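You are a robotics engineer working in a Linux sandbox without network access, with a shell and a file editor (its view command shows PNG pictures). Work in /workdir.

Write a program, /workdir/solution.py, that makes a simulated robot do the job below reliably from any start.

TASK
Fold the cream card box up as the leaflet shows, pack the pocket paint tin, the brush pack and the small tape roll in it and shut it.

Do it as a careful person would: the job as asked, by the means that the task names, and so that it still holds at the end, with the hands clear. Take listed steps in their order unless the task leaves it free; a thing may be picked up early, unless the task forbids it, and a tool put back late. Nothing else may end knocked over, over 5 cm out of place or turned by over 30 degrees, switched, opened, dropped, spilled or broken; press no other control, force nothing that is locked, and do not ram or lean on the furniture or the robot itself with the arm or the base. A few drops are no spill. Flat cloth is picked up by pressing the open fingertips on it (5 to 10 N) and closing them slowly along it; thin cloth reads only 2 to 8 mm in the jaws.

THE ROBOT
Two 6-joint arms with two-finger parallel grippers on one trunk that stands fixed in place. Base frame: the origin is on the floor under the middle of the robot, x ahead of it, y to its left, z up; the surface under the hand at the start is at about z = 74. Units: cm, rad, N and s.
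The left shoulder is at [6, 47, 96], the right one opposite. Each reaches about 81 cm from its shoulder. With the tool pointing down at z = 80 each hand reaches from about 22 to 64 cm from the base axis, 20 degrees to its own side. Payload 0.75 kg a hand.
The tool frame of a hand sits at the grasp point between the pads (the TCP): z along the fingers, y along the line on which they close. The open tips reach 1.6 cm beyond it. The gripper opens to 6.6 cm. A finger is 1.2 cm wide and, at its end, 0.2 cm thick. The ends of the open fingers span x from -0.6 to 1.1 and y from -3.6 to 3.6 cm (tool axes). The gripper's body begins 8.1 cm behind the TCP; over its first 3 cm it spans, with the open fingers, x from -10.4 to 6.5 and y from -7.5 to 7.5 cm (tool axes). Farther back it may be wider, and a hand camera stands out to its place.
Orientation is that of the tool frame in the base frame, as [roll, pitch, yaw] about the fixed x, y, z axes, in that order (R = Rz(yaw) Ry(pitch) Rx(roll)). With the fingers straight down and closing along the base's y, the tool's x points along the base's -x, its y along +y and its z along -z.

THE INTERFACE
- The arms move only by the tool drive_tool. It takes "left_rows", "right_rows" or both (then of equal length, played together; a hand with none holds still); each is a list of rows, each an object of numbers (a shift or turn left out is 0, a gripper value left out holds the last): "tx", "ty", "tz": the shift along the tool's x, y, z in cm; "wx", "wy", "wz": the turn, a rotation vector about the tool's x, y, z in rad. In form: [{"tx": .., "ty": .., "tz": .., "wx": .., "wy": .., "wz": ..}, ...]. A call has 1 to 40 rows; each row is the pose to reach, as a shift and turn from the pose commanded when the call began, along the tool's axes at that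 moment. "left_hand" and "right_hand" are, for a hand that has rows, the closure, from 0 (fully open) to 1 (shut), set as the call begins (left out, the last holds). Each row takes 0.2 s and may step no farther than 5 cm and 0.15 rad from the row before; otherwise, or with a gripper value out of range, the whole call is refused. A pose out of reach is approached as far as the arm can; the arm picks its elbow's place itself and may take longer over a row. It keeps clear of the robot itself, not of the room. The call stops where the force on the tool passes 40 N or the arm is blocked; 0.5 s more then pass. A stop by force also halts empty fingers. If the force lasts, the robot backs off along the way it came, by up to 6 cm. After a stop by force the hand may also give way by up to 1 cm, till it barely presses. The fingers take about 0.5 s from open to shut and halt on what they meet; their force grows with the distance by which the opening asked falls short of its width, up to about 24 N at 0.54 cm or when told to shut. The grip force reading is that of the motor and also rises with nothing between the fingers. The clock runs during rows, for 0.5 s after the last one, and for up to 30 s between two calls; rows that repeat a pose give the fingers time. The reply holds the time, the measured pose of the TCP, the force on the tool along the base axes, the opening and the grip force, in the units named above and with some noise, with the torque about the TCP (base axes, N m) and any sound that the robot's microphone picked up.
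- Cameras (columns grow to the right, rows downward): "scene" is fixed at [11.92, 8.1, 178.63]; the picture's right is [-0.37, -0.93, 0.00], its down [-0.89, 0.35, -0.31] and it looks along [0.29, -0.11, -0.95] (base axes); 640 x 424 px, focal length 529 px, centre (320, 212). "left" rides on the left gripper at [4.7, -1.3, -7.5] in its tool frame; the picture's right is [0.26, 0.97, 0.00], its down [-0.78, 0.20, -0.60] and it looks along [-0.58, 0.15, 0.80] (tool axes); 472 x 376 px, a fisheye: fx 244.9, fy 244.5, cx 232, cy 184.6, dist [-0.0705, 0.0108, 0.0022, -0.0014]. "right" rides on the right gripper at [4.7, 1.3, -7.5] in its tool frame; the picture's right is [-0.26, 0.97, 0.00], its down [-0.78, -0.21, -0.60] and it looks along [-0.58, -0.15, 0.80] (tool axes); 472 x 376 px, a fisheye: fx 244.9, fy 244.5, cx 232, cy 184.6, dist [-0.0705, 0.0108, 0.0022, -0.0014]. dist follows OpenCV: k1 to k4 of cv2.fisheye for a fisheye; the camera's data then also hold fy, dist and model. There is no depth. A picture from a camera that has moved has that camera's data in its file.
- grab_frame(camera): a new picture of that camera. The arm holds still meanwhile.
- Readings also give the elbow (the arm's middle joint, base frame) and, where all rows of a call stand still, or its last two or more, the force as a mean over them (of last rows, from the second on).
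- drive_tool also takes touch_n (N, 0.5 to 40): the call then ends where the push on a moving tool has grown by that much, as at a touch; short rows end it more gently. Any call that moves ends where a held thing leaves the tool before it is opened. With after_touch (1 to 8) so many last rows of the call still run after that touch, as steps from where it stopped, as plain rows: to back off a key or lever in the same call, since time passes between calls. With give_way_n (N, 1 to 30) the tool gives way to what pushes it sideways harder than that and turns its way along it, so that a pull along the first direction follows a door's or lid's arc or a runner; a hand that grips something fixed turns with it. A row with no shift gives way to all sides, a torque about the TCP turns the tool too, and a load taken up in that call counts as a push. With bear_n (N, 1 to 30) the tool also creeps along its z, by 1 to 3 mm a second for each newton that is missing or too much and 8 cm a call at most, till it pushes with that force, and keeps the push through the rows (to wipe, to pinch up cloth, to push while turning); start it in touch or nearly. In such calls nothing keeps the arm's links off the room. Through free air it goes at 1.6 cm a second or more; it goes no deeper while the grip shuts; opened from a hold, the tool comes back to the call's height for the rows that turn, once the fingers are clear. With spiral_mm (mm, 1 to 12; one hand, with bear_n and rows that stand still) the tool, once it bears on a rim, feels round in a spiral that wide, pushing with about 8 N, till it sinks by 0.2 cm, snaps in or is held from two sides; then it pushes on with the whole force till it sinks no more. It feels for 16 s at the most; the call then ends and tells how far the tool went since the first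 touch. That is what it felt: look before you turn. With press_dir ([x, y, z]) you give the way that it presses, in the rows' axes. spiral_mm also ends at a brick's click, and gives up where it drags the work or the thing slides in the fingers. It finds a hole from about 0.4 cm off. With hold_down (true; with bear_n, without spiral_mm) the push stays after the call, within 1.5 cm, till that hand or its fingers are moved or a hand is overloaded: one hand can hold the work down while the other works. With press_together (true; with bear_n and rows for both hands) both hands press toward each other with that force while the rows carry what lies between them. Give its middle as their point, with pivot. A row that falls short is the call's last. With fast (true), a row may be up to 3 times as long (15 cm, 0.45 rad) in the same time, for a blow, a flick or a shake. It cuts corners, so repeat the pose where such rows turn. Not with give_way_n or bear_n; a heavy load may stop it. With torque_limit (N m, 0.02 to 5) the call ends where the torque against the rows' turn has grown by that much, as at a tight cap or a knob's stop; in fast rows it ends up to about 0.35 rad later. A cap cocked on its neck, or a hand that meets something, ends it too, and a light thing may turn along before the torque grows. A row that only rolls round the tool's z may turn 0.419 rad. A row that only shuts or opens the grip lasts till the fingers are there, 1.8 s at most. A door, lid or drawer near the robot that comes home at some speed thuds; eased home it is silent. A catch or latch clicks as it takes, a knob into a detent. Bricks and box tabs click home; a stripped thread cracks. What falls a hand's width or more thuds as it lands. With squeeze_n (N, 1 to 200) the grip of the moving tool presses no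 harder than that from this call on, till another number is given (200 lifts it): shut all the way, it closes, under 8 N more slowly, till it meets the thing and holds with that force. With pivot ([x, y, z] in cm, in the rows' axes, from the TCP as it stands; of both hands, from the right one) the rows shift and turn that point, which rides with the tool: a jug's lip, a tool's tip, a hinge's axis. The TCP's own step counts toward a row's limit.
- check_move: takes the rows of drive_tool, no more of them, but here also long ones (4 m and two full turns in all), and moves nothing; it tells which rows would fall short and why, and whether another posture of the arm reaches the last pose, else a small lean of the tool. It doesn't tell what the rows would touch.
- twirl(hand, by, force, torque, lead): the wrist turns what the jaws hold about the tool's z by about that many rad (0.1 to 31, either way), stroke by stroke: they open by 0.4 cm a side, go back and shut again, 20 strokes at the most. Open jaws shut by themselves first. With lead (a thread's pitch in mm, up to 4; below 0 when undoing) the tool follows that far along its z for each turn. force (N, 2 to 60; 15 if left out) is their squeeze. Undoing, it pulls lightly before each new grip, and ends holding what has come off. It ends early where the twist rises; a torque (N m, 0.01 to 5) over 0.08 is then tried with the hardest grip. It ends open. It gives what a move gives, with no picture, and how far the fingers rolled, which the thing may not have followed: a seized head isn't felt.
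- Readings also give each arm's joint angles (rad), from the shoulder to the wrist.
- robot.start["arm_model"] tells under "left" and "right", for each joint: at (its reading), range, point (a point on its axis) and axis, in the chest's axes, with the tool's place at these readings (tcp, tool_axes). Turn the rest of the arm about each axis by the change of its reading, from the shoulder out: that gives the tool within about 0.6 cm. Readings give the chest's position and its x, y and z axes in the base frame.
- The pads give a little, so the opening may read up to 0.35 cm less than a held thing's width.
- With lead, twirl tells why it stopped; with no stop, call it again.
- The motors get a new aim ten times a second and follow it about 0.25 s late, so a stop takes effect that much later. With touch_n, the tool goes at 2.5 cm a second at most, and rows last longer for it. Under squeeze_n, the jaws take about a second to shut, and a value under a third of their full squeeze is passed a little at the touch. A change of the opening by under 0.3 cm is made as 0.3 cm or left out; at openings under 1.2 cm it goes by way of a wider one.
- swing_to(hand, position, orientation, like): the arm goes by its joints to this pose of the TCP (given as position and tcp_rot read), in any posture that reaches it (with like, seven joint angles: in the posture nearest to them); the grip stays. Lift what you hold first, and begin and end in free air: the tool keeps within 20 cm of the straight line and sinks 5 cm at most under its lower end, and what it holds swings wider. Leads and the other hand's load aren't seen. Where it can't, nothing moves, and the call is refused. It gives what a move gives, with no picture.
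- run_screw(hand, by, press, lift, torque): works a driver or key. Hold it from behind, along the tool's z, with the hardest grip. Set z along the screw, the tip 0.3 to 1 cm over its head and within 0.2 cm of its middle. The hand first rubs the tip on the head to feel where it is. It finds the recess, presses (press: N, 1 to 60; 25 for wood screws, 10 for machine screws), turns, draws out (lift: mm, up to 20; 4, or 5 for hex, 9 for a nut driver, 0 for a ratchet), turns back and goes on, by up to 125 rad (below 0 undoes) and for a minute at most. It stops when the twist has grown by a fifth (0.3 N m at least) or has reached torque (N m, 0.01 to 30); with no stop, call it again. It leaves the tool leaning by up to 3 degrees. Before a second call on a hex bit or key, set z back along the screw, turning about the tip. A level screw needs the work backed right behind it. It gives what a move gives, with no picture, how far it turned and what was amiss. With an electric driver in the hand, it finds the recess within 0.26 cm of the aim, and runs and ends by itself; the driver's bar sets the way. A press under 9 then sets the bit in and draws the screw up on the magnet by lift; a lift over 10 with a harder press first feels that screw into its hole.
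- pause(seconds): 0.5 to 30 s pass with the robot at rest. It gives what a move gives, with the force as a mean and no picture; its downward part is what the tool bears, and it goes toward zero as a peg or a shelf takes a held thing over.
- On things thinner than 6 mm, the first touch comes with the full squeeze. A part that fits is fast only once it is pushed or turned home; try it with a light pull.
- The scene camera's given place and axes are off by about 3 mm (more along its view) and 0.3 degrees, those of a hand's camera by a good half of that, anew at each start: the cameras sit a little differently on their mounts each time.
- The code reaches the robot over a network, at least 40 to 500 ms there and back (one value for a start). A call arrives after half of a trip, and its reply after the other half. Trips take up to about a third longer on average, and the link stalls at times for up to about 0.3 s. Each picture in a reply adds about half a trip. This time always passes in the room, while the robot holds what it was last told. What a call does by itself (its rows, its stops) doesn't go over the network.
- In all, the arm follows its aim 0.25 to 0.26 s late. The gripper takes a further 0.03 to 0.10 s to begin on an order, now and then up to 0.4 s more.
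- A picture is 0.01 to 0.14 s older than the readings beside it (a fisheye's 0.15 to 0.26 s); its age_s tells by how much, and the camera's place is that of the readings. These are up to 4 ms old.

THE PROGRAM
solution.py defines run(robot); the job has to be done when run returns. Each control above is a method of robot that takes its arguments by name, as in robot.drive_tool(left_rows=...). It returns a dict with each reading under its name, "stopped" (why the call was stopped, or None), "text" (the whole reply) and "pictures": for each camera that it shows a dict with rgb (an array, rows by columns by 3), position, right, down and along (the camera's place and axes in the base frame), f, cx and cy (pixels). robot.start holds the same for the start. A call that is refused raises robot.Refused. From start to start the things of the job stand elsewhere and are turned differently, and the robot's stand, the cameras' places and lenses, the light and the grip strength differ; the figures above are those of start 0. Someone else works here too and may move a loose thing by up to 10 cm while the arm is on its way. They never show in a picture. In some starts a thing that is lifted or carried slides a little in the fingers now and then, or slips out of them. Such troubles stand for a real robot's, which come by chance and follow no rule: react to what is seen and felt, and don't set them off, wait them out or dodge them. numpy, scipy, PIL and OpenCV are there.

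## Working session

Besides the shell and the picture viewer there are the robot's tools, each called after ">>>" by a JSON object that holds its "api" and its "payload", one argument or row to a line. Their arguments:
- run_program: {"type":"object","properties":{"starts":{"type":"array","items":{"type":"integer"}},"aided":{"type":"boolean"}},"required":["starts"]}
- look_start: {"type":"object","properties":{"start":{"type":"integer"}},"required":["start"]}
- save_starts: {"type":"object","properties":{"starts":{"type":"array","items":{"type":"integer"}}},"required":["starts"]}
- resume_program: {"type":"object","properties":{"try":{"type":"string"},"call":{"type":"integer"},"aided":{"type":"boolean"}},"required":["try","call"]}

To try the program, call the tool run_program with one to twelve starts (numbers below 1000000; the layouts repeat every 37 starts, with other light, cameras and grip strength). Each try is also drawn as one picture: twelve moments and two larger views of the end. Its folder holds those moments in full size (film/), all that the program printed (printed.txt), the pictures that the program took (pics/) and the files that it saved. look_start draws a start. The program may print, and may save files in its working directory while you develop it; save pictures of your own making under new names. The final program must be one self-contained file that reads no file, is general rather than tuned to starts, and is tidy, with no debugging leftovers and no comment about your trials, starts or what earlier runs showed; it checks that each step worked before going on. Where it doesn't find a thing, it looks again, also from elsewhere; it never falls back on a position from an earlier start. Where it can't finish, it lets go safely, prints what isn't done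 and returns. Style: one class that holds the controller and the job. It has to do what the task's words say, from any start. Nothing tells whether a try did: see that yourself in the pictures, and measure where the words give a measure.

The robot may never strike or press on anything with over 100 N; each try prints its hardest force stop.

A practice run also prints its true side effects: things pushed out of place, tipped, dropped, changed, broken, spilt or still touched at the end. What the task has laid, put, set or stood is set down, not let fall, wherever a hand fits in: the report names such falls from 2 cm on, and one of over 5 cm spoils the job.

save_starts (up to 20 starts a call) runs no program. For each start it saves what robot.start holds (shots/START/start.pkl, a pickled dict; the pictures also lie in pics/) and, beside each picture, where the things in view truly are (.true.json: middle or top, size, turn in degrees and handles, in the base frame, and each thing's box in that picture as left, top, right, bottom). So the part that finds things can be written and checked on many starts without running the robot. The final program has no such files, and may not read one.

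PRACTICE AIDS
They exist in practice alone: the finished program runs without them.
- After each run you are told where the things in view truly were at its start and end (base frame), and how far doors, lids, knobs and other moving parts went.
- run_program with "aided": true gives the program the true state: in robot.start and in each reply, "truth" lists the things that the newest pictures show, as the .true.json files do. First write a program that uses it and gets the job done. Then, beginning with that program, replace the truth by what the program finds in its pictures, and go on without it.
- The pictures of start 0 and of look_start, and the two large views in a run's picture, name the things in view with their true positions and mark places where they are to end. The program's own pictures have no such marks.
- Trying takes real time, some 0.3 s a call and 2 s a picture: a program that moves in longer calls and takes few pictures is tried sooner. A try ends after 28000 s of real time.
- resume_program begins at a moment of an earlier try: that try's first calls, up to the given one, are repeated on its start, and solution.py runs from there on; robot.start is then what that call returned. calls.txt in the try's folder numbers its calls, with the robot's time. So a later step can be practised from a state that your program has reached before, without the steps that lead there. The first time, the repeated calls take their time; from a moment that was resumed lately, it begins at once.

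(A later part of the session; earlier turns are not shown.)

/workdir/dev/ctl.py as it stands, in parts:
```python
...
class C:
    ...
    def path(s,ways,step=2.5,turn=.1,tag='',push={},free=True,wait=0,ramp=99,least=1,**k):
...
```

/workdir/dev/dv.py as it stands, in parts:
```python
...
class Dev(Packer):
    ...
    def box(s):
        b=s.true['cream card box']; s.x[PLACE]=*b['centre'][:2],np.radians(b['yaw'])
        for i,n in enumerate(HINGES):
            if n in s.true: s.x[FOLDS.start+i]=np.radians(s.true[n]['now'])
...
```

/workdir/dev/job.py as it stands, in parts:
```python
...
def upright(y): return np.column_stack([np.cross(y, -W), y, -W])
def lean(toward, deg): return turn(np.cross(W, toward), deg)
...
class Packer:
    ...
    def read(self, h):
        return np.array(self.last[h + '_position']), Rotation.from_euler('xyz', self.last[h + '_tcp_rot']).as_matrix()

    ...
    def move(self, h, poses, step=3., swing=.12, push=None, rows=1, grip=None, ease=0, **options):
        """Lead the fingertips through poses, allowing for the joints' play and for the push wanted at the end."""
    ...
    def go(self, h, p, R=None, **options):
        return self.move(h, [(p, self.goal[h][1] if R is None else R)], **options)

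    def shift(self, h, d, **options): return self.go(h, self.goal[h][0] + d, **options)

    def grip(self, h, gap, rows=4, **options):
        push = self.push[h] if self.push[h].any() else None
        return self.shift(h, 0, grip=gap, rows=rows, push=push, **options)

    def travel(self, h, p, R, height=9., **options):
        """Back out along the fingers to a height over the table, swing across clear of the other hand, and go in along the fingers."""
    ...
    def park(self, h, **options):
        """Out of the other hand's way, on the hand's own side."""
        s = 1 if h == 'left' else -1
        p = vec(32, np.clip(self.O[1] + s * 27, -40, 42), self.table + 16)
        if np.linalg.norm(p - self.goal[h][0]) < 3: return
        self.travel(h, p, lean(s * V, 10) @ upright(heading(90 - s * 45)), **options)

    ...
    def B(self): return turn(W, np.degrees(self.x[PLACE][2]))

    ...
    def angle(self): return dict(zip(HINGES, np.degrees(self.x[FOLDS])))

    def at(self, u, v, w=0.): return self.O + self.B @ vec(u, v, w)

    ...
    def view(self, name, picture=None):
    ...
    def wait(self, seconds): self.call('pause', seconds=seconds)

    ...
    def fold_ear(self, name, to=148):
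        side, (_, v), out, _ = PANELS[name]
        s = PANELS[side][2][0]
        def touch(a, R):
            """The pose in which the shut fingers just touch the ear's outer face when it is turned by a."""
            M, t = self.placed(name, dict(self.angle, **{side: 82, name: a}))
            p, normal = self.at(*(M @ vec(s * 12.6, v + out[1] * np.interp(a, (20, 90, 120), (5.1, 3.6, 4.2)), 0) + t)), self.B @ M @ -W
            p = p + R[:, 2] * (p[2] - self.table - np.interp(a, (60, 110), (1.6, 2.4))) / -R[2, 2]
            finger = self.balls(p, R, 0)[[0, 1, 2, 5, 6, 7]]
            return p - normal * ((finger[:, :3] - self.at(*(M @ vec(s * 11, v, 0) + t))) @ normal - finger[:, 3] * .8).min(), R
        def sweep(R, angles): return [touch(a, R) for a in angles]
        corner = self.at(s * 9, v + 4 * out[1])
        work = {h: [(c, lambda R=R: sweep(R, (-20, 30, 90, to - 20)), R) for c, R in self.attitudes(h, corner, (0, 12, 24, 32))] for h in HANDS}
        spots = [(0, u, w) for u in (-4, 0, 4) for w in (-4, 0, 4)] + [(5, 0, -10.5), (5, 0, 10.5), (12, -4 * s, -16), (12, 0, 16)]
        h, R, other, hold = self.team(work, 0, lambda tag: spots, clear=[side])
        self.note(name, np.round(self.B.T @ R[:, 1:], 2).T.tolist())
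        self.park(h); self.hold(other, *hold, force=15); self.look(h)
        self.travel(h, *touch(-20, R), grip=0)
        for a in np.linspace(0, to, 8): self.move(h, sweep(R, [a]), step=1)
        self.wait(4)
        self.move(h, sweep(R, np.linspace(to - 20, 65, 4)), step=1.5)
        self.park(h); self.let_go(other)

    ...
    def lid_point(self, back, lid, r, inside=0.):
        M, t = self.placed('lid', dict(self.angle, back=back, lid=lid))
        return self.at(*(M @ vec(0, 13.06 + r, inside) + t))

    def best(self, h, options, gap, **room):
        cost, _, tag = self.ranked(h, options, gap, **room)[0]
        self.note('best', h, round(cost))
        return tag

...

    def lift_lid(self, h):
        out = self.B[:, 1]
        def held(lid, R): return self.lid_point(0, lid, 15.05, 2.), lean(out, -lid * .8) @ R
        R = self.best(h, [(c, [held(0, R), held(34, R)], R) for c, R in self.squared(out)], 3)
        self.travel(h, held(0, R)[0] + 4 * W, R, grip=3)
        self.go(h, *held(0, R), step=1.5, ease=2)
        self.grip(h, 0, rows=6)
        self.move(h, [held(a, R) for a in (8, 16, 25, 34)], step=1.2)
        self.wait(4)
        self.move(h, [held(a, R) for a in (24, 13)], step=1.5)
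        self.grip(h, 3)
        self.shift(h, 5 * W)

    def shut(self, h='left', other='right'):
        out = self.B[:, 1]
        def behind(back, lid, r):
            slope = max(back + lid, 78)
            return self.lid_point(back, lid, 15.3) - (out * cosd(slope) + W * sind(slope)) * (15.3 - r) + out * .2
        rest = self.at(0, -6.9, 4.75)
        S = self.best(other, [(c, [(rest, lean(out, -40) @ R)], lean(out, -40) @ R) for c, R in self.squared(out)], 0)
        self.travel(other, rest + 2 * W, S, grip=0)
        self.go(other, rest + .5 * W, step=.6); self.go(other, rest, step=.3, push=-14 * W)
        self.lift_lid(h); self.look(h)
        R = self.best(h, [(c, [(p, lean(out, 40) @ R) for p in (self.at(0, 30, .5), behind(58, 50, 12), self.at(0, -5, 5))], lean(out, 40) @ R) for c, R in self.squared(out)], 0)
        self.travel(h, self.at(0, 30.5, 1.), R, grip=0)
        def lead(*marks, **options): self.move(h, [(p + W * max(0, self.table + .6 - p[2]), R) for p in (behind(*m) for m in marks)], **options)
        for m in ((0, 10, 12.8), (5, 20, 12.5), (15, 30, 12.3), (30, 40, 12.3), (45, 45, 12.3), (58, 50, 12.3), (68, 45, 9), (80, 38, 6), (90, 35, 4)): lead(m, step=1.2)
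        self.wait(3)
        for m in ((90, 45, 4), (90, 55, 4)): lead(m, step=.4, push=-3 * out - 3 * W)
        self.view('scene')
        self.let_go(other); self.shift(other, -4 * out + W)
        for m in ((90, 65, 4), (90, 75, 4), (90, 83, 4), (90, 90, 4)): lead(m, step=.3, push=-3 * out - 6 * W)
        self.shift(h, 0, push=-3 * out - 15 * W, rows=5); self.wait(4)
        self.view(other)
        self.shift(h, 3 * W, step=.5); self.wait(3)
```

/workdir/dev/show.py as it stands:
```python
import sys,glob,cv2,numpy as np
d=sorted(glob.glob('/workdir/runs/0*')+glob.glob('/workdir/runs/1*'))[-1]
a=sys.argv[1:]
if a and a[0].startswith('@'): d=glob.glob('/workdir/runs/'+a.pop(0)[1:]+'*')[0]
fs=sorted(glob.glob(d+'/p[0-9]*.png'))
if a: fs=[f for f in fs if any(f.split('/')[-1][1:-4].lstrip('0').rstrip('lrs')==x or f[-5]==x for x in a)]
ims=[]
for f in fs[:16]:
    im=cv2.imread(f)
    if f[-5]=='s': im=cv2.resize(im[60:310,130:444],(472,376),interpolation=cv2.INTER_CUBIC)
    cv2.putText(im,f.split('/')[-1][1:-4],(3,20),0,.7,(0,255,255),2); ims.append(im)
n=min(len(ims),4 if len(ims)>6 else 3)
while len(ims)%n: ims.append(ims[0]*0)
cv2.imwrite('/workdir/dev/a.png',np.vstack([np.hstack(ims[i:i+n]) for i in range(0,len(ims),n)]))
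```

```bash
cd /workdir/dev; ./lg 90 170 | grep -v '| $'; python3 show.py
```

```text
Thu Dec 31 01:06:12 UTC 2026
/workdir/runs/034_start13
    best right 0
#356  r 0.1,-7.0,5.0 e0.1,-0.1,0.2 F-2,-4,21 g0.0 | rim=91.9 in=88.5 B=38.7,-9.2,0.0/1/0
    best left 0
#357  l -0.1,28.1,6.1 e-0.1,0.0,0.1 F2,-1,4 g3.0 | rim=92.7 in=87.7
#358  l -0.2,28.2,2.1 e-0.2,0.1,0.1 F1,-1,3 g3.0 | rim=92.8
#359  l -0.1,28.3,2.0 e-0.1,0.2,0.0 F-6,7,4 g0.2 | rim=92.9 in=87.5 flap=91.1
#360  l 0.4,25.2,10.1 e0.4,0.7,-0.0 F-9,17,3 g0.2 | bk=5.1 lid=25.7 flap=89.3 B=38.9,-9.2,0.0/0/0
#361 wait | bk=2.8 rim=93.0 lid=29.3 flap=88.3 B=38.9,-9.2,0.0/-1/0
#362  l 0.1,27.7,5.3 e0.1,0.4,-0.0 F8,-8,-4 g0.2 | bk=-0.0 rim=93.1 in=87.3 lid=12.2 flap=89.1 B=38.8,-9.2,0.1/0/0
#363  l -0.0,27.2,5.5 e-0.0,-0.1,0.2 F-0,2,-5 g3.0 | lid=11.1 flap=89.0 B=38.8,-9.2,0.0/0/0
    best left 7
#367  l -0.3,27.1,4.1 e-0.3,0.6,-0.1 F-2,4,-4 g0.0 | bk=1.4 rim=93.2 lid=19.2
#368  l 0.1,23.8,9.4 e0.1,0.4,0.2 F-3,6,-3 g0.0 | bk=2.8 in=87.2 lid=41.3 B=38.9,-9.2,0.0/0/0
#369  l 0.1,17.6,14.2 e0.1,0.3,0.2 F-1,2,-7 g0.0 | bk=13.8 F=89.7 lid=57.1 B=38.9,-9.2,0.1/0/0
#370  l 0.2,12.3,15.9 e0.2,0.3,-0.0 F-7,7,0 g0.0 | N=89.7 bk=13.6 lid=79.9 B=38.9,-9.2,0.0/0/0
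#371  l 0.6,8.0,16.0 e0.7,0.7,-0.0 F-6,12,1 g0.0 | bk=20.8 fb=116.6 lid=88.7 nw=91.7 fw=92.5 B=38.9,-9.2,0.1/0/0
#372  l 0.5,7.3,13.3 e0.6,0.5,0.3 F-1,4,6 g0.0 | bk=23.1 rim=93.3 fb=133.2 lid=93.8 nw=104.5 fw=103.9 B=38.9,-9.2,0.0/0/0
#373  l 0.4,6.7,10.8 e0.5,0.2,0.5 F2,-0,6 g0.0 | bk=13.6 fb=146.8 lid=110.4 nw=108.7 fw=107.0
#374  l 0.3,6.3,8.8 e0.4,0.1,0.4 F-4,5,5 g0.0 | bk=11.4 fb=158.6 lid=120.7 nw=108.6
#375 wait | fb=158.9 lid=121.1
#376  l -0.3,6.0,7.7 e-0.2,0.3,-0.3 F-4,8,4 g0.0 | bk=11.7 fb=163.2 lid=126.6 nw=107.8 fw=106.7
#377  l -0.4,5.3,7.3 e-0.3,0.2,-0.2 F-5,9,5 g0.0 | bk=17.1 fb=165.9 lid=126.8 nw=107.0
#378  pic scene | bk=17.2 nb=165.7
#379  r 0.0,-7.0,6.1 e0.1,-0.1,0.3 F-2,0,-5 g0.0 | bk=17.4 nb=165.8 rim=91.9 fb=166.0 lid=126.7 nw=106.9 fw=106.6 B=38.9,-9.3,0.0/0/0
#380  r 0.1,-10.9,7.3 e0.1,0.0,0.5 F7,4,-6 g0.0 | nb=165.9 nw=106.8
#381  l -0.5,4.8,6.9 e-0.3,-0.0,-0.0 F-5,6,10 g0.0 | bk=22.5 nb=168.5 fb=168.6 lid=127.0 nw=106.7
#382  l -0.5,4.3,6.4 e-0.3,-0.3,0.2 F-5,5,10 g0.0 | bk=28.3 nb=171.2 fb=171.2
#383  l -0.5,4.1,6.2 e-0.3,-0.3,0.5 F-6,4,13 g0.0 | N=89.4 bk=30.9 nb=172.0 F=89.4 fb=172.0 lid=127.1 nw=106.8 fw=106.7
#384  l -0.4,3.9,6.2 e-0.2,-0.4,0.9 F-4,3,15 g0.0 | N=89.3 bk=31.9 F=89.3 nw=107.4 fw=107.4
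#385  l -0.5,3.9,6.0 e-0.3,-0.5,0.8 F-3,0,21 g0.0 | N=89.2 bk=32.5 rim=91.7 in=87.5 lid=127.5 nw=109.5 fw=109.5
#386 wait | N=89.3 bk=32.9 rim=91.6 in=87.6 lid=127.9 nw=112.9 fw=113.0
#387  pic right | bk=33.0 lid=128.0 nw=113.2 fw=113.3 B=38.9,-9.2,0.0/0/0
#388  l -0.0,4.6,8.2 e0.2,0.3,0.0 F-0,1,-6 g0.0 | bk=20.5 nb=164.1 fb=163.6 lid=113.0 nw=101.0 fw=101.5 B=39.3,-11.7,0.0/-1/0
#389 wait | bk=19.8 nb=161.9 fb=161.3 lid=111.0 B=39.4,-12.0,0.0/-1/0
#390  pic right | bk=19.7 nf=89.6 nb=161.7 fb=161.1 lid=110.8
#391  pic scene | bk=19.6 nb=161.3 fb=160.7 lid=110.6 B=39.4,-12.1,0.0/-1/0
```

```bash
cd /workdir
python3 - <<'E'
s=open('dev/job.py').read()
a=s.index("    def lift_lid("); b=s.index("    def shut(")
s=s[:a]+'''    def lift_lid(self, h):
        out, side = self.B[:, 1], -self.B[:, 0]
        def held(back, R): return self.lid_point(back, back / 5, 9, 1.8) + side * 8.1, lean(out, 8 - back * .6) @ R
        R = self.best(h, [(0, [held(0, R), held(34, R)], R) for flip in (1, -1) for R in [lean(side, -3) @ upright(side * flip)]], 3)
        self.travel(h, held(0, R)[0] + 4 * W, held(0, R)[1], grip=3)
        self.go(h, *held(0, R), step=1.5, ease=2)
        self.grip(h, 0, rows=8, squeeze_n=9)
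        self.move(h, [held(a, R) for a in (8, 16, 26, 36)], step=1.2, push=3 * out + 2 * W)
        self.wait(4)
        self.move(h, [held(a, R) for a in (26, 16)], step=1.5)
        self.grip(h, 3, squeeze_n=200)
        self.shift(h, 6 * W)

'''+s[b:]
s=s.replace("((0, 10, 12.8), (5, 20, 12.5), (15, 30, 12.3), (30, 40, 12.3), (45, 45, 12.3), (58, 50, 12.3), (68, 45, 9), (80, 38, 6), (90, 35, 4))",
 "((14, 0, 12.3), (24, 5, 12.3), (36, 9, 12.3), (50, 11, 12.3), (64, 12, 12.3), (78, 12, 12.3), (88, 12, 8), (90, 20, 5), (90, 35, 4))")
s=s.replace("behind(58, 50, 12), self.at(0, -5, 5))], lean(out, 40) @ R)","behind(88, 12, 12), self.at(0, 4, 5))], lean(out, 42) @ R)").replace("[(p, lean(out, 40) @ R) for p in (self.at(0, 30, .5)","[(p, lean(out, 42) @ R) for p in (self.at(0, 30, 1.5)")
s=s.replace("self.travel(h, self.at(0, 30.5, 1.), R, grip=0)","self.travel(h, self.at(0, 30.5, 1.5), R, grip=0)")
open('dev/job.py','w').write(s)
E
```

```text
(no output)
```

>>> {"api": "resume_program", "payload": {
  "try": "033_start13",
  "call": 353,
  "aided": true
}}

```text
start 13: the program ran to its end; ended at 1064 s after 38 calls; force stops 0; side effects: none; picture: runs/035_start13/film.png
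truly, at the start (base frame, cm): cream card box middle [39.9, 2.0, 74.1], turned 0.0 degrees; pocket paint tin middle [62.4, -29.0, 74.8], turned -166.0 degrees; cream card box inside top [39.9, 2.2, 74.3], turned 0.0 degrees; brush pack middle [41.8, -26.2, 74.8], turned 32.0 degrees; small tape roll middle [28.0, -22.1, 74.9], turned 157.0 degrees; cream card box left side middle [28.8, 2.1, 74.1], turned to 0.0 degrees (shut 90.0, open 0.0); cream card box front wall middle [39.9, -8.6, 74.1], turned to -0.0 degrees (shut 90.0, open 0.0); cream card box back wall middle [39.9, 12.7, 74.1], turned to -0.0 degrees (shut 90.0, open 0.0); cream card box left front ear middle [28.8, -8.7, 74.1], turned to -0.0 degrees (shut 90.0, open 0.0); cream card box left back ear middle [28.8, 12.7, 74.1], turned to 0.0 degrees (shut 90.0, open 0.0); cream card box wall top middle [39.9, -11.4, 74.1], turned to -0.0 degrees (shut 90.0, open 0.0); cream card box right side middle [51.0, 2.0, 74.1], turned to 0.0 degrees (shut 90.0, open 0.0); cream card box inner wall middle [39.9, -14.1, 74.1], turned to 0.0 degrees (shut 90.0, open 0.0); cream card box right front ear middle [51.0, -8.7, 74.1], turned to -0.0 degrees (shut 90.0, open 0.0); cream card box right back ear middle [51.0, 12.6, 74.1], turned to 0.0 degrees (shut 90.0, open 0.0); cream card box lid middle [40.0, 22.8, 74.1], turned to 0.0 degrees (shut 90.0, open 0.0)
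truly, at the end (base frame, cm): cream card box middle [38.6, -9.4, 74.1], turned 0.0 degrees; pocket paint tin middle [62.4, -29.0, 74.8], turned -166.0 degrees; cream card box inside top [38.6, -9.2, 74.3], turned 0.0 degrees; brush pack middle [41.8, -26.2, 74.8], turned 32.0 degrees; small tape roll middle [28.0, -22.1, 74.9], turned 157.0 degrees; cream card box wall top middle [38.7, -17.2, 79.0], turned to 92.2 degrees (shut 90.0, open 0.0); cream card box front wall middle [38.7, -17.6, 76.6], turned to 89.4 degrees (shut 90.0, open 0.0); cream card box inner wall middle [38.7, -16.8, 76.6], turned to 87.0 degrees (shut 90.0, open 0.0); cream card box right back ear middle [44.5, -1.3, 76.6], turned to 85.2 degrees (shut 90.0, open 0.0); cream card box left back ear middle [32.6, -1.0, 76.6], turned to 78.4 degrees (shut 90.0, open 0.0); cream card box back wall middle [38.5, 1.3, 74.2], turned to 0.6 degrees (shut 90.0, open 0.0); cream card box right side middle [47.3, -9.3, 76.6], turned to 89.7 degrees (shut 90.0, open 0.0); cream card box left side middle [30.0, -9.4, 76.6], turned to 89.6 degrees (shut 90.0, open 0.0); cream card box lid middle [38.4, 11.3, 75.1], turned to 6.3 degrees (shut 90.0, open 0.0); cream card box right lid wing middle [46.6, 11.5, 77.0], turned to 91.9 degrees (shut 90.0, open 0.0); cream card box left lid wing middle [30.3, 11.3, 77.0], turned to 91.3 degrees (shut 90.0, open 0.0)
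truly, parts that move: cream card box left side turns from 90 (shut) to 0 (open) degrees: 0 at the start, 0 to 89.6 on the way, 89.6 at the end; cream card box front wall turns from 90 (shut) to 0 (open) degrees: -0 at the start, -0 to 90.5 on the way, 89.4 at the end; cream card box back wall turns from 90 (shut) to 0 (open) degrees: -0 at the start, -0.7 to 15.4 on the way, 0.6 at the end; cream card box left front ear turns from 90 (shut) to 0 (open) degrees: -0 at the start, -0 to -0 on the way, -0 at the end; cream card box left back ear turns from 90 (shut) to 0 (open) degrees: 0 at the start, 0 to 79.2 on the way, 78.4 at the end; cream card box wall top turns from 90 (shut) to 0 (open) degrees: -0 at the start, -0 to 93.4 on the way, 92.2 at the end; cream card box right side turns from 90 (shut) to 0 (open) degrees: 0 at the start, 0 to 89.7 on the way, 89.7 at the end; cream card box inner wall turns from 90 (shut) to 0 (open) degrees: 0 at the start, 0 to 88.7 on the way, 87 at the end
```

```bash
cd /workdir/dev; ./lg 90 150 | grep -v '| $'; python3 show.py
```

```text
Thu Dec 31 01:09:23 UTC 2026
/workdir/runs/035_start13
    best right 0
#356  r 0.1,-7.0,5.0 e0.1,-0.1,0.2 F-3,-3,20 g0.0 | fr=90.5 rim=91.3 B=38.6,-9.2,0.0/1/0
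    best left 0
#357  l -8.2,22.2,6.0 e-0.1,0.2,0.2 F1,-1,4 g3.0 | rim=92.7 in=87.8 B=38.7,-9.2,0.0/1/0
#359  l -8.0,21.9,2.1 e0.1,-0.1,0.3 F-6,6,2 g0.2 | nw=92.7
#360  l -7.9,18.4,10.5 e0.2,0.8,0.1 F-7,13,-1 g0.2 | bk=14.8 nb=78.4 rim=93.4 F=89.7 in=87.0 lid=20.4 nw=93.3 B=38.8,-9.1,0.7/0/5
#361 wait | bk=15.4 nb=79.2 lid=20.7
#362  l -8.0,20.9,6.2 e0.1,0.1,0.2 F6,-11,-4 g0.2 | fr=89.5 bk=5.1 nb=78.5 lid=11.2 nw=91.4 B=38.7,-9.1,0.4/0/2
#363  l -8.0,20.9,6.1 e0.1,0.0,0.1 F-1,2,2 g3.0 | fr=89.4 bk=-0.7 lid=5.6 nw=91.3 B=38.7,-9.1,0.3/1/1
    best left 0
#365  l -0.3,30.8,1.5 e-0.3,0.3,-0.0 F-4,4,4 g0.0 | fr=89.5 nb=78.4 B=38.7,-9.2,0.1/1/0
#366  l -0.2,27.9,2.0 e-0.2,0.5,0.1 F-5,4,4 g0.0 | fr=89.6 lid=1.0 flap=109.5
#367  l -0.1,26.0,6.6 e-0.1,0.3,0.1 F-1,1,-6 g0.0 | lid=8.2 flap=113.6 B=38.7,-9.2,0.0/1/0
#368  l -0.0,22.9,10.9 e-0.0,0.2,0.1 F-0,0,-6 g0.0 | bk=0.9 lid=6.5 flap=98.1
#373  l 0.3,6.9,10.1 e0.3,0.2,0.3 F-2,4,2 g0.0 | in=86.9
#379  r 0.0,-7.0,6.1 e0.1,-0.0,0.4 F-1,-0,-5 g0.0 | fr=89.4 bk=0.6 rim=92.2 in=87.0 lid=6.3 B=38.6,-9.4,0.0/0/0
```

```bash
cd /workdir
python3 - <<'E'
s=open('dev/job.py').read()
s=s.replace("""        work = {h: [(c, lambda R=R: sweep(R, (-20, 30, 90, to - 20)), R)""","""        first = self.angle[name] - 20
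        work = {h: [(c, lambda R=R: sweep(R, np.linspace(first, to - 20, 4)), R)""")
s=s.replace("self.travel(h, *touch(-20, R), grip=0)\n        for a in np.linspace(0, to, 8): self.move(h, sweep(R, [a]), step=1)","self.travel(h, *touch(first, R), grip=0)\n        self.move(h, sweep(R, np.linspace(first, to, 10)[1:]), step=1)")
s=s.replace("dict(self.angle, **{side: 82, name: a})","dict(self.angle, **{side: max(self.angle[side], 82), name: a})")
open('dev/job.py','w').write(s)
E
cat > solution.py <<'E'
import sys,time; sys.path.insert(0,'/workdir/dev')
from dv import *
def run(robot):
    c=Dev(robot,(33,353)); c.box()
    c.fold_ear('near back ear',165); c.box(); c.fold_ear('far back ear',165); c.box(); c.park('left'); c.wait(1)
    c.shut(); c.view('right'); c.view('scene')
E
```

```text
(no output)
```

>>> {"api": "resume_program", "payload": {
  "try": "033_start13",
  "call": 353,
  "aided": true
}}

```text
start 13: the program ran to its end; ended at 1170 s after 60 calls; force stops 0; side effects: none; picture: runs/036_start13/film.png
truly, at the start (base frame, cm): cream card box middle [39.9, 2.0, 74.1], turned 0.0 degrees; pocket paint tin middle [62.4, -29.0, 74.8], turned -166.0 degrees; cream card box inside top [39.9, 2.2, 74.3], turned 0.0 degrees; brush pack middle [41.8, -26.2, 74.8], turned 32.0 degrees; small tape roll middle [28.0, -22.1, 74.9], turned 157.0 degrees; cream card box left side middle [28.8, 2.1, 74.1], turned to 0.0 degrees (shut 90.0, open 0.0); cream card box front wall middle [39.9, -8.6, 74.1], turned to -0.0 degrees (shut 90.0, open 0.0); cream card box back wall middle [39.9, 12.7, 74.1], turned to -0.0 degrees (shut 90.0, open 0.0); cream card box left front ear middle [28.8, -8.7, 74.1], turned to -0.0 degrees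 (shut 90.0, open 0.0); cream card box left back ear middle [28.8, 12.7, 74.1], turned to 0.0 degrees (shut 90.0, open 0.0); cream card box wall top middle [39.9, -11.4, 74.1], turned to -0.0 degrees (shut 90.0, open 0.0); cream card box right side middle [51.0, 2.0, 74.1], turned to 0.0 degrees (shut 90.0, open 0.0); cream card box inner wall middle [39.9, -14.1, 74.1], turned to 0.0 degrees (shut 90.0, open 0.0); cream card box right front ear middle [51.0, -8.7, 74.1], turned to -0.0 degrees (shut 90.0, open 0.0); cream card box right back ear middle [51.0, 12.6, 74.1], turned to 0.0 degrees (shut 90.0, open 0.0); cream card box lid middle [40.0, 22.8, 74.1], turned to 0.0 degrees (shut 90.0, open 0.0)
truly, at the end (base frame, cm): cream card box middle [38.5, -12.3, 74.1], turned 3.0 degrees; pocket paint tin middle [62.4, -29.0, 74.8], turned -166.0 degrees; cream card box inside top [38.5, -12.2, 74.3], turned 3.0 degrees; brush pack middle [41.7, -26.3, 74.8], turned 31.0 degrees; small tape roll middle [27.9, -22.1, 74.9], turned 157.0 degrees; cream card box wall top middle [39.0, -20.2, 79.0], turned to 91.7 degrees (shut 90.0, open 0.0); cream card box front wall middle [39.0, -20.5, 76.6], turned to 89.4 degrees (shut 90.0, open 0.0); cream card box inner wall middle [38.9, -19.8, 76.6], turned to 87.5 degrees (shut 90.0, open 0.0); cream card box right back ear middle [44.1, -4.7, 76.6], turned to 99.5 degrees (shut 90.0, open 0.0); cream card box left back ear middle [32.1, -4.3, 76.6], turned to 78.4 degrees (shut 90.0, open 0.0); cream card box back wall middle [38.0, -1.7, 74.2], turned to 0.3 degrees (shut 90.0, open 0.0); cream card box right side middle [47.2, -11.9, 76.6], turned to 89.6 degrees (shut 90.0, open 0.0); cream card box left side middle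 [29.9, -12.8, 76.6], turned to 89.6 degrees (shut 90.0, open 0.0); cream card box lid middle [37.5, 7.5, 77.7], turned to 27.1 degrees (shut 90.0, open 0.0); cream card box right lid wing middle [45.6, 7.4, 79.5], turned to 91.9 degrees (shut 90.0, open 0.0); cream card box left lid wing middle [29.4, 6.5, 79.5], turned to 91.3 degrees (shut 90.0, open 0.0)
truly, parts that move: cream card box left side turns from 90 (shut) to 0 (open) degrees: 0 at the start, 0 to 89.6 on the way, 89.6 at the end; cream card box front wall turns from 90 (shut) to 0 (open) degrees: -0 at the start, -0 to 90.6 on the way, 89.4 at the end; cream card box back wall turns from 90 (shut) to 0 (open) degrees: -0 at the start, -0 to 16.4 on the way, 0.3 at the end; cream card box left front ear turns from 90 (shut) to 0 (open) degrees: -0 at the start, -0 to -0 on the way, -0 at the end; cream card box left back ear turns from 90 (shut) to 0 (open) degrees: 0 at the start, 0 to 118.7 on the way, 78.4 at the end; cream card box wall top turns from 90 (shut) to 0 (open) degrees: -0 at the start, -0 to 92.8 on the way, 91.7 at the end; cream card box right side turns from 90 (shut) to 0 (open) degrees: 0 at the start, 0 to 89.6 on the way, 89.6 at the end; cream card box inner wall turns from 90 (shut) to 0 (open) degrees: 0 at the start, 0 to 88.8 on the way, 87.5 at the end
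```

```bash
cd /workdir/dev; ./lg 90 150 | grep -v '| $'; python3 show.py
```

```text
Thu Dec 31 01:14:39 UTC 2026
/workdir/runs/036_start13
    team left 6 12 ((4.0), -16) lean [0. 0. 1.]
    near back ear [[0.89, 0.45, 0.0], [0.0, 0.0, -1.0]]
#360  l -5.0,4.5,2.4 e0.2,0.1,0.0 F-8,17,2 g0.0 | nb=117.7 B=38.5,-11.8,0.0/5/0
#361 wait | nb=118.7 B=38.4,-11.8,0.0/5/0
#362  l -5.6,10.6,1.6 e-0.2,0.0,-0.1 F6,-13,-4 g0.0 | nb=78.5 B=38.4,-11.9,0.1/5/0
    team left 19 7 (-4, -4) lean [0. 0. 1.]
    far back ear [[0.81, 0.59, -0.0], [0.24, -0.33, -0.91]]
#368  r -4.1,-3.9,0.3 e-0.1,0.1,-0.0 F2,4,15 g0.0 | nb=78.4 B=38.4,-11.9,0.0/5/0
#369  l 6.5,10.6,1.7 e0.1,0.1,-0.0 F-6,10,3 g0.0 | in=88.8
#370  l 6.7,3.7,2.4 e-0.1,0.2,-0.0 F-9,16,3 g0.0 | fb=167.8
#371 wait | fb=168.7
#372  l 6.3,10.6,1.7 e-0.1,0.1,0.0 F7,-11,-5 g0.0 | fb=99.6
#374  r -4.0,-4.1,1.7 e0.0,-0.1,0.4 F-1,-1,-6 g0.0 | fb=99.5 B=38.3,-12.1,0.1/5/0
    best right 0
#378  r 0.2,-7.0,4.9 e0.2,-0.1,0.2 F-1,0,18 g0.0 | fr=89.5 rim=90.5 B=38.3,-12.1,0.0/5/0
    best left 0
#379  l -8.0,22.3,5.8 e0.1,0.2,0.0 F2,-1,3 g3.0 | fr=89.7 rim=91.2 B=38.3,-12.1,0.1/5/0
#380  l -8.2,22.2,2.0 e-0.1,0.2,0.2 F1,-2,3 g3.0 | rim=91.3
#381  l -8.2,22.2,1.9 e-0.1,0.1,0.1 F-4,6,3 g0.2 | rim=91.6 lid=-0.1 nw=92.2
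#382  l -8.0,18.2,10.3 e0.1,0.6,-0.1 F-6,15,-3 g0.2 | N=89.5 fr=90.6 bk=16.0 nb=78.8 rim=92.6 in=87.8 lid=23.5 nw=93.5 B=38.4,-12.0,0.5/4/3
#383 wait | N=89.6 fr=90.5 bk=16.4 nb=79.6 nw=93.2
#384  l -8.0,20.8,6.4 e0.1,-0.0,0.3 F6,-11,-4 g0.2 | fr=89.5 bk=6.9 nb=78.5 lid=13.4 nw=91.7 B=38.4,-12.0,0.2/4/1
#385  l -8.1,21.0,6.0 e-0.0,0.2,-0.0 F-1,1,3 g3.0 | fr=89.4 bk=0.4 nb=78.4 lid=6.9 nw=91.3 B=38.4,-12.0,0.1/4/0
    best left 0
#387  l -0.3,31.0,1.6 e-0.3,0.5,0.1 F-4,3,4 g0.0 | fr=89.5 B=38.4,-12.1,0.0/4/0
#388  l -0.1,28.0,1.6 e-0.1,0.7,-0.3 F-5,9,5 g0.0 | fr=90.0 rim=92.7 lid=6.7
#389  l 0.5,26.7,6.4 e0.5,1.0,-0.1 F-2,10,-2 g0.0 | fr=90.6 in=87.5 lid=22.1 B=38.6,-12.3,0.0/3/0
#390  l 0.3,23.1,11.1 e0.3,0.5,0.2 F0,1,-4 g0.0 | fr=90.5 rim=92.8 lid=36.3
#391  l 0.2,18.9,14.1 e0.2,0.4,-0.2 F-6,6,1 g0.0 | bk=14.8 in=87.4 lid=50.2 B=38.6,-12.3,0.1/3/0
#392  l 0.3,14.1,16.1 e0.3,0.4,-0.3 F-6,8,0 g0.0 | bk=15.2 lid=69.7
#393  l 0.3,9.7,17.1 e0.3,0.2,-0.1 F-6,9,-0 g0.0 | lid=27.1 B=38.6,-12.3,0.0/3/0
#394  l 0.1,7.6,13.0 e0.1,0.3,0.1 F-5,9,2 g0.0 | bk=0.0
#401  r 0.1,-7.1,6.2 e0.1,-0.1,0.4 F-1,0,-5 g0.0 | fr=89.4 bk=0.3 rim=91.7 in=87.5 B=38.5,-12.3,0.0/3/0
```

```bash
cd /workdir; python3 - <<'E'
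s=open('dev/job.py').read()
s=s.replace("+ [(5, 0, -10.5), (5, 0, 10.5), (12, -4 * s, -16), (12, 0, 16)]","+ [(5, 0, 10.5), (12, 0, 16)] + [(5, 0, -10.5), (12, -4 * s, -16)] * bool(self.angle['front'] < 5)")
open('dev/job.py','w').write(s)
E
cat > solution.py <<'E'
import sys,time; sys.path.insert(0,'/workdir/dev')
from dv import *
def run(robot):
    c=Dev(robot,(33,353)); c.box()
    c.fold_ear('near back ear',165); c.box(); c.fold_ear('far back ear',165); c.box(); c.park('left'); c.wait(1)
    if min(c.angle['near back ear'],c.angle['far back ear'])<88: return
    c.shut(); c.view('right'); c.view('scene')
E
```

```text
(no output)
```

>>> {"api": "resume_program", "payload": {
  "try": "033_start13",
  "call": 353,
  "aided": true
}}

```text
start 13: the program ran to its end; ended at 1159 s after 60 calls; force stops 0; side effects: none; picture: runs/037_start13/film.png
truly, at the start (base frame, cm): cream card box middle [39.9, 2.0, 74.1], turned 0.0 degrees; pocket paint tin middle [62.4, -29.0, 74.8], turned -166.0 degrees; cream card box inside top [39.9, 2.2, 74.3], turned 0.0 degrees; brush pack middle [41.8, -26.2, 74.8], turned 32.0 degrees; small tape roll middle [28.0, -22.1, 74.9], turned 157.0 degrees; cream card box left side middle [28.8, 2.1, 74.1], turned to 0.0 degrees (shut 90.0, open 0.0); cream card box front wall middle [39.9, -8.6, 74.1], turned to -0.0 degrees (shut 90.0, open 0.0); cream card box back wall middle [39.9, 12.7, 74.1], turned to -0.0 degrees (shut 90.0, open 0.0); cream card box left front ear middle [28.8, -8.7, 74.1], turned to -0.0 degrees (shut 90.0, open 0.0); cream card box left back ear middle [28.8, 12.7, 74.1], turned to 0.0 degrees (shut 90.0, open 0.0); cream card box wall top middle [39.9, -11.4, 74.1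], turned to -0.0 degrees (shut 90.0, open 0.0); cream card box right side middle [51.0, 2.0, 74.1], turned to 0.0 degrees (shut 90.0, open 0.0); cream card box inner wall middle [39.9, -14.1, 74.1], turned to 0.0 degrees (shut 90.0, open 0.0); cream card box right front ear middle [51.0, -8.7, 74.1], turned to -0.0 degrees (shut 90.0, open 0.0); cream card box right back ear middle [51.0, 12.6, 74.1], turned to 0.0 degrees (shut 90.0, open 0.0); cream card box lid middle [40.0, 22.8, 74.1], turned to 0.0 degrees (shut 90.0, open 0.0)
truly, at the end (base frame, cm): cream card box middle [38.7, -12.7, 74.1], turned 0.0 degrees; pocket paint tin middle [62.4, -29.0, 74.8], turned -166.0 degrees; cream card box inside top [38.7, -12.5, 74.3], turned 0.0 degrees; brush pack middle [41.8, -26.2, 74.8], turned 32.0 degrees; small tape roll middle [27.8, -22.4, 74.9], turned 153.0 degrees; cream card box wall top middle [38.7, -20.5, 79.0], turned to 91.6 degrees (shut 90.0, open 0.0); cream card box front wall middle [38.7, -20.8, 76.6], turned to 89.4 degrees (shut 90.0, open 0.0); cream card box inner wall middle [38.7, -20.1, 76.6], turned to 87.5 degrees (shut 90.0, open 0.0); cream card box left front ear middle [32.9, -20.5, 76.6], turned to 89.6 degrees (shut 90.0, open 0.0); cream card box left back ear middle [32.9, -4.8, 76.6], turned to 90.7 degrees (shut 90.0, open 0.0); cream card box right back ear middle [44.7, -5.4, 76.6], turned to 100.8 degrees (shut 90.0, open 0.0); cream card box back wall middle [38.8, -2.1, 74.5], turned to 7.2 degrees (shut 90.0, open 0.0); cream card box right side middle [47.4, -12.7, 76.6], turned to 89.6 degrees (shut 90.0, open 0.0); cream card box left side middle [30.1, -12.6, 76.6], turned to 89.6 degrees (shut 90.0, open 0.0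); cream card box lid middle [38.9, 8.0, 75.4], turned to -2.5 degrees (shut 90.0, open 0.0); cream card box right lid wing middle [47.0, 8.1, 77.3], turned to 91.9 degrees (shut 90.0, open 0.0)
truly, parts that move: cream card box left side turns from 90 (shut) to 0 (open) degrees: 0 at the start, 0 to 89.6 on the way, 89.6 at the end; cream card box front wall turns from 90 (shut) to 0 (open) degrees: -0 at the start, -0 to 90.6 on the way, 89.4 at the end; cream card box back wall turns from 90 (shut) to 0 (open) degrees: -0 at the start, -0 to 29.1 on the way, 7.2 at the end; cream card box left front ear turns from 90 (shut) to 0 (open) degrees: -0 at the start, -0 to 89.6 on the way, 89.6 at the end; cream card box left back ear turns from 90 (shut) to 0 (open) degrees: 0 at the start, 0 to 154.7 on the way, 90.7 at the end; cream card box wall top turns from 90 (shut) to 0 (open) degrees: -0 at the start, -0 to 93 on the way, 91.6 at the end; cream card box right side turns from 90 (shut) to 0 (open) degrees: 0 at the start, 0 to 89.6 on the way, 89.6 at the end; cream card box inner wall turns from 90 (shut) to 0 (open) degrees: 0 at the start, 0 to 88.8 on the way, 87.5 at the end
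```

```bash
cd /workdir/dev; ./lg 90 150 | grep -v '| $'; python3 show.py
```

```text
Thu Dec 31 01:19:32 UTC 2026
/workdir/runs/037_start13
    team left 8 7 (4, -4) lean [0. 0. 1.]
    near back ear [[0.95, -0.31, 0.0], [0.0, 0.0, -1.0]]
#360  l -5.3,4.5,2.4 e0.2,0.2,0.0 F-8,17,2 g0.0 | nb=154.2
#361 wait | nb=154.7 in=88.8 B=38.6,-9.2,0.0/1/0
#362  l -5.9,11.5,1.7 e-0.2,0.1,-0.0 F6,-11,-4 g0.0 | nb=91.1
    team left 14 7 (-4, -4) lean [0. 0. 1.]
    far back ear [[0.74, 0.67, -0.0], [0.27, -0.3, -0.91]]
#370  l 7.0,3.6,2.4 e-0.0,0.2,-0.0 F-10,14,2 g0.0 | fb=170.2
#371 wait | fb=171.6
#372  l 6.4,10.8,1.7 e-0.1,0.1,0.0 F8,-10,-4 g0.0 | fb=101.2
#373  l -5.8,27.3,16.1 e0.2,0.2,0.1 F6,-7,-2 g0.0 | fb=101.1
    best right 0
#378  r 0.1,-7.0,5.0 e0.1,-0.1,0.2 F-2,-1,18 g0.0 | fr=89.9 B=38.4,-9.5,0.0/1/0
    best left 0
#379  l -8.1,22.2,5.9 e0.0,0.1,0.1 F2,-1,3 g3.0 | fr=90.3 rim=90.9 B=38.4,-9.5,0.1/1/0
#380  l -8.2,22.2,2.0 e-0.1,0.1,0.2 F2,-2,3 g3.0 | rim=91.1 F=89.5
#381  l -8.2,22.1,2.0 e-0.1,-0.0,0.2 F-3,5,2 g0.2 | rim=91.4 lid=-0.1 nw=91.7
#382  l -8.0,18.2,10.4 e0.1,0.7,-0.0 F-6,12,-1 g0.2 | fr=90.5 bk=28.6 rim=92.9 F=89.6 in=87.6 lid=8.5 nw=93.5 B=38.5,-9.4,0.3/0/2
#383 wait | bk=29.1 in=87.5 nw=93.3
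#384  l -8.0,20.8,6.4 e0.1,-0.1,0.4 F7,-10,-4 g0.2 | fr=89.5 bk=15.2 lid=3.9 nw=91.1 B=38.5,-9.4,0.1/0/0
#385  l -8.3,20.9,6.1 e-0.2,0.1,0.1 F1,-1,3 g3.0 | bk=7.6 lid=-1.4
#386  l -8.0,20.6,12.2 e0.1,-0.2,0.2 F-1,0,-6 g3.0 | rim=93.0 B=38.5,-9.4,0.0/0/0
    best left 0
#387  l -0.3,30.9,1.5 e-0.3,0.4,0.0 F-5,4,4 g0.0 | fr=89.6
#388  l -0.1,28.0,1.7 e-0.1,0.7,-0.3 F-7,10,5 g0.0 | fr=90.5 nb=91.0 lid=-1.9 B=38.5,-9.5,0.0/0/0
#389  l 0.4,26.8,6.6 e0.4,1.1,0.1 F-3,11,-3 g0.0 | fr=90.6 in=87.4 lid=6.0 B=38.6,-9.7,0.0/-1/0
#390  l -0.0,22.9,10.9 e-0.0,0.2,0.1 F-1,-0,-6 g0.0 | fr=89.4 nb=90.7 rim=91.6 in=87.5 fb=100.8 lid=-2.5 B=38.7,-12.6,0.0/0/0
#393  l 0.2,9.7,17.1 e0.2,0.2,-0.2 F-7,7,0 g0.0 | bk=6.6
#401  r 0.0,-7.1,6.1 e0.0,-0.1,0.4 F-2,-0,-5 g0.0 | bk=7.2 B=38.7,-12.7,0.0/0/0
#409  pic right | nf=89.6
```

```bash
cd /workdir; grep '^#37[3-6]' runs/037*/log.txt | cut -c1-60
python3 - <<'E'
s=open('dev/job.py').read()
s=s.replace("self.lid_point(back, back / 5, 9, 1.8) + side * 8.1, lean(out, 8 - back * .6) @ R","self.lid_point(back, min(back / 4, 9), 7, 1.8) + side * 8.1, lean(out, 8 - back * .55) @ R")
s=s.replace("[held(0, R), held(34, R)], R) for flip in (1, -1) for R in [lean(side","[held(0, R), held(58, R)], R) for flip in (1, -1) for R in [lean(side")
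s=s.replace("[held(a, R) for a in (8, 16, 26, 36)], step=1.2, push=3 * out + 2 * W)","[held(a, R) for a in np.linspace(0, 58, 7)[1:]], step=1.2, push=2 * W)")
s=s.replace("[held(a, R) for a in (26, 16)], step=1.5)","[held(a, R) for a in (44, 30)], step=1.5)")
s=s.replace("self.travel(h, self.at(0, 30.5, 1.5), R, grip=0)","self.travel(h, self.at(0, 30, 3), R, grip=0)")
s=s.replace("((14, 0, 12.3), (24, 5, 12.3), (36, 9, 12.3), (50, 11, 12.3), (64, 12, 12.3),","((24, 0, 11), (36, 7, 11), (50, 10, 11), (64, 12, 11.5),")
open('dev/job.py','w').write(s)
E
cat > solution.py <<'E'
import sys,time; sys.path.insert(0,'/workdir/dev')
from dv import *
def run(robot):
    c=Dev(robot,(37,375)); c.box()
    c.shut(); c.view('right'); c.view('scene')
E
```

```text
#373  l -5.8,27.3,16.1 e0.2,0.2,0.1 F6,-7,-2 g0.0 | fb=101.1
#374  r -4.1,-4.0,1.7 e-0.1,-0.0,0.4 F0,1,-5 g0.0 | B=38.4,-
#375 wait | 
#376  r 0.2,-7.1,7.1 e0.2,-0.2,0.3 F-7,-4,4 g0.0 | 
```

>>> {"api": "resume_program", "payload": {
  "try": "037_start13",
  "call": 375,
  "aided": true
}}

```text
start 13: the program ran to its end; ended at 1159 s after 37 calls; force stops 0; side effects: kit box lid is still touched; picture: runs/038_start13/film.png
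truly, at the start (base frame, cm): cream card box middle [39.9, 2.0, 74.1], turned 0.0 degrees; pocket paint tin middle [62.4, -29.0, 74.8], turned -166.0 degrees; cream card box inside top [39.9, 2.2, 74.3], turned 0.0 degrees; brush pack middle [41.8, -26.2, 74.8], turned 32.0 degrees; small tape roll middle [28.0, -22.1, 74.9], turned 157.0 degrees; cream card box left side middle [28.8, 2.1, 74.1], turned to 0.0 degrees (shut 90.0, open 0.0); cream card box front wall middle [39.9, -8.6, 74.1], turned to -0.0 degrees (shut 90.0, open 0.0); cream card box back wall middle [39.9, 12.7, 74.1], turned to -0.0 degrees (shut 90.0, open 0.0); cream card box left front ear middle [28.8, -8.7, 74.1], turned to -0.0 degrees (shut 90.0, open 0.0); cream card box left back ear middle [28.8, 12.7, 74.1], turned to 0.0 degrees (shut 90.0, open 0.0); cream card box wall top middle [39.9, -11.4, 74.1], turned to -0.0 degrees (shut 90.0, open 0.0); cream card box right side middle [51.0, 2.0, 74.1], turned to 0.0 degrees (shut 90.0, open 0.0); cream card box inner wall middle [39.9, -14.1, 74.1], turned to 0.0 degrees (shut 90.0, open 0.0); cream card box right front ear middle [51.0, -8.7, 74.1], turned to -0.0 degrees (shut 90.0, open 0.0); cream card box right back ear middle [51.0, 12.6, 74.1], turned to 0.0 degrees (shut 90.0, open 0.0); cream card box lid middle [40.0, 22.8, 74.1], turned to 0.0 degrees (shut 90.0, open 0.0)
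truly, at the end (base frame, cm): cream card box middle [38.2, -12.7, 74.2], turned 0.0 degrees; pocket paint tin middle [62.4, -29.0, 74.8], turned -166.0 degrees; cream card box inside top [38.2, -12.5, 74.3], turned 0.0 degrees; brush pack middle [41.8, -26.2, 74.8], turned 32.0 degrees; small tape roll middle [27.6, -22.6, 74.9], turned 155.0 degrees; cream card box lid middle [38.2, -6.8, 85.0], turned to 58.6 degrees (shut 90.0, open 0.0); cream card box wall top middle [38.2, -20.5, 79.0], turned to 91.9 degrees (shut 90.0, open 0.0); cream card box front wall middle [38.2, -20.9, 76.6], turned to 89.4 degrees (shut 90.0, open 0.0); cream card box inner wall middle [38.2, -20.1, 76.6], turned to 87.3 degrees (shut 90.0, open 0.0); cream card box back wall middle [38.3, -3.5, 76.4], turned to 65.5 degrees (shut 90.0, open 0.0); cream card box right lid wing middle [46.4, -8.6, 84.2], turned to 91.8 degrees (shut 90.0, open 0.0); cream card box left front ear middle [32.4, -20.5, 76.6], turned to 89.6 degrees (shut 90.0, open 0.0); cream card box right back ear middle [44.2, -4.9, 76.6], turned to 90.0 degrees (shut 90.0, open 0.0); cream card box left back ear middle [32.3, -4.7, 76.6], turned to 88.2 degrees (shut 90.0, open 0.0); cream card box left lid wing middle [30.1, -8.5, 84.2], turned to 91.0 degrees (shut 90.0, open 0.0); cream card box lid flap middle [38.2, -12.6, 90.0], turned to 95.5 degrees (shut 90.0, open 0.0)
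truly, parts that move: cream card box left side turns from 90 (shut) to 0 (open) degrees: 0 at the start, 0 to 89.6 on the way, 89.6 at the end; cream card box front wall turns from 90 (shut) to 0 (open) degrees: -0 at the start, -0 to 90.5 on the way, 89.4 at the end; cream card box back wall turns from 90 (shut) to 0 (open) degrees: -0 at the start, -0 to 90.9 on the way, 65.5 at the end; cream card box left front ear turns from 90 (shut) to 0 (open) degrees: -0 at the start, -0 to 89.6 on the way, 89.6 at the end; cream card box left back ear turns from 90 (shut) to 0 (open) degrees: 0 at the start, 0 to 154.7 on the way, 88.2 at the end; cream card box wall top turns from 90 (shut) to 0 (open) degrees: -0 at the start, -0 to 93.1 on the way, 91.9 at the end; cream card box right side turns from 90 (shut) to 0 (open) degrees: 0 at the start, 0 to 90.1 on the way, 90.1 at the end; cream card box inner wall turns from 90 (shut) to 0 (open) degrees: 0 at the start, 0 to 88.8 on the way, 87.3 at the end
```

```bash
cd /workdir/dev; ./lg 90 150 | grep -v '| $'; python3 show.py
```

```text
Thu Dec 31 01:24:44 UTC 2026
/workdir/runs/038_start13
    best right 0
#378  r 0.2,-7.0,5.0 e0.2,-0.1,0.2 F-1,0,18 g0.0 | fr=90.1 rim=90.5 B=38.4,-9.5,0.0/1/0
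    best left 40
#379  l -8.1,20.2,5.9 e0.0,0.2,0.1 F1,-1,4 g3.0 | fr=90.2 rim=91.0 B=38.4,-9.5,0.1/1/0
#380  l -8.2,20.2,2.0 e-0.1,0.1,0.2 F1,-2,3 g3.0 | rim=91.3 F=89.5
#381  l -8.2,20.0,1.9 e-0.1,-0.0,0.1 F-4,7,3 g0.2 | rim=91.6 nw=92.0 B=38.4,-9.5,0.0/1/0
#382  l -8.1,12.0,11.5 e-0.0,0.0,0.1 F-8,18,-0 g0.2 | fr=90.4 bk=56.8 rim=92.6 F=89.6 in=87.9 lid=7.8 nw=93.3 B=38.4,-9.5,0.2/0/1
#383 wait | fr=90.5 bk=57.3 lid=7.5 nw=93.1 B=38.5,-9.5,0.2/0/1
#384  l -7.9,16.9,8.3 e0.2,-0.0,0.1 F8,-13,-4 g0.2 | fr=89.5 bk=31.7 nb=91.0 rim=93.0 in=87.5 lid=3.3 nw=91.2 B=38.5,-9.5,0.1/0/0
#385  l -8.0,17.0,8.3 e0.1,0.1,0.2 F6,-10,-1 g3.0 | bk=21.8 lid=-0.7 nw=91.0
    best left 0
#387  l -0.3,30.3,3.1 e-0.3,0.3,0.1 F-6,3,4 g0.0 | fr=89.6
#389  l -0.0,23.1,9.2 e-0.1,0.4,0.1 F-0,1,-5 g0.0 | fr=89.7 bk=36.4 lid=2.3 B=38.5,-9.5,0.1/0/0
#390  l 0.1,18.8,12.9 e0.1,0.4,0.1 F0,0,-6 g0.0 | bk=50.3 lid=6.0
#391  l 0.1,13.9,15.4 e0.1,0.4,-0.3 F-7,6,1 g0.0 | fr=90.1 bk=63.4 in=87.4 lid=8.7
#392  l 0.1,10.1,16.9 e0.2,0.5,-0.3 F-6,7,0 g0.0 | fr=90.3 bk=77.4 in=87.2 B=38.5,-9.5,0.1/0/1
#393  l 0.3,7.6,13.0 e0.3,0.3,0.0 F-6,8,2 g0.0 | fr=89.7 bk=88.2 rim=93.1 lid=8.6 B=38.5,-9.5,0.1/0/0
#394  l 0.2,7.3,9.8 e0.2,0.5,-0.0 F2,2,3 g0.0 | fr=90.2 bk=90.6 lid=10.8
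#395  l 0.4,6.8,8.5 e0.5,0.7,0.0 F-6,11,5 g0.0 | fr=90.0 bk=90.9 nb=97.6 lid=21.0
#396 wait | nb=99.4 lid=22.7
#397  l 0.3,6.2,8.1 e0.5,0.6,0.1 F-2,9,6 g0.0 | nb=99.5 lid=33.7 B=38.5,-9.6,0.0/0/0
#398  l 0.3,5.5,7.4 e0.4,0.4,-0.0 F-4,8,5 g0.0 | lid=48.3
#399  pic scene | lid=48.7
#400  r 0.3,-7.0,6.2 e0.3,-0.1,0.4 F2,-0,-4 g0.0 | fr=89.4 bk=90.8 rim=91.9 in=87.3 fb=101.0 B=38.3,-9.8,0.0/0/0
#401  r 0.3,-10.9,7.2 e0.2,-0.0,0.4 F8,4,-5 g0.0 | lid=47.1 B=38.3,-10.0,0.0/0/0
#402  l -0.1,5.0,6.9 e0.1,0.2,0.0 F0,3,8 g0.0 | lid=57.1
#403  l -0.2,4.8,6.0 e0.0,0.3,-0.3 F-4,6,7 g0.0 | bk=90.6 lid=76.7
#404  l -0.3,4.7,5.3 e-0.1,0.3,-0.4 F-6,8,8 g0.0 | bk=90.5 F=89.9 fb=102.4 lid=91.7 B=38.2,-10.0,0.0/0/0
#405  l -0.3,4.6,5.2 e-0.1,0.2,0.0 F-4,7,11 g0.0 | bk=90.6 F=90.0 fb=102.5 lid=92.0 flap=97.6 B=38.2,-10.1,0.0/0/0
#406  l -0.3,4.5,5.2 e-0.1,0.1,-0.0 F6,-4,19 g0.0 | F=90.1 flap=97.7 B=38.2,-10.2,0.0/0/0
#407 wait | bk=90.5 fb=102.3 lid=92.2
#409  l -0.1,4.7,8.4 e0.1,0.3,0.2 F1,-2,-4 g0.0 | bk=72.0 fb=90.0 lid=57.6 flap=95.5 fw=91.8 B=38.2,-11.9,0.0/0/0
#410 wait | bk=66.6 lid=58.2 B=38.2,-12.6,0.1/0/0
#411  pic right | bk=66.5 nf=89.6 nb=88.2 B=38.2,-12.6,0.0/0/0
#412  pic scene | bk=65.8 lid=58.5 B=38.2,-12.6,0.1/0/0
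```

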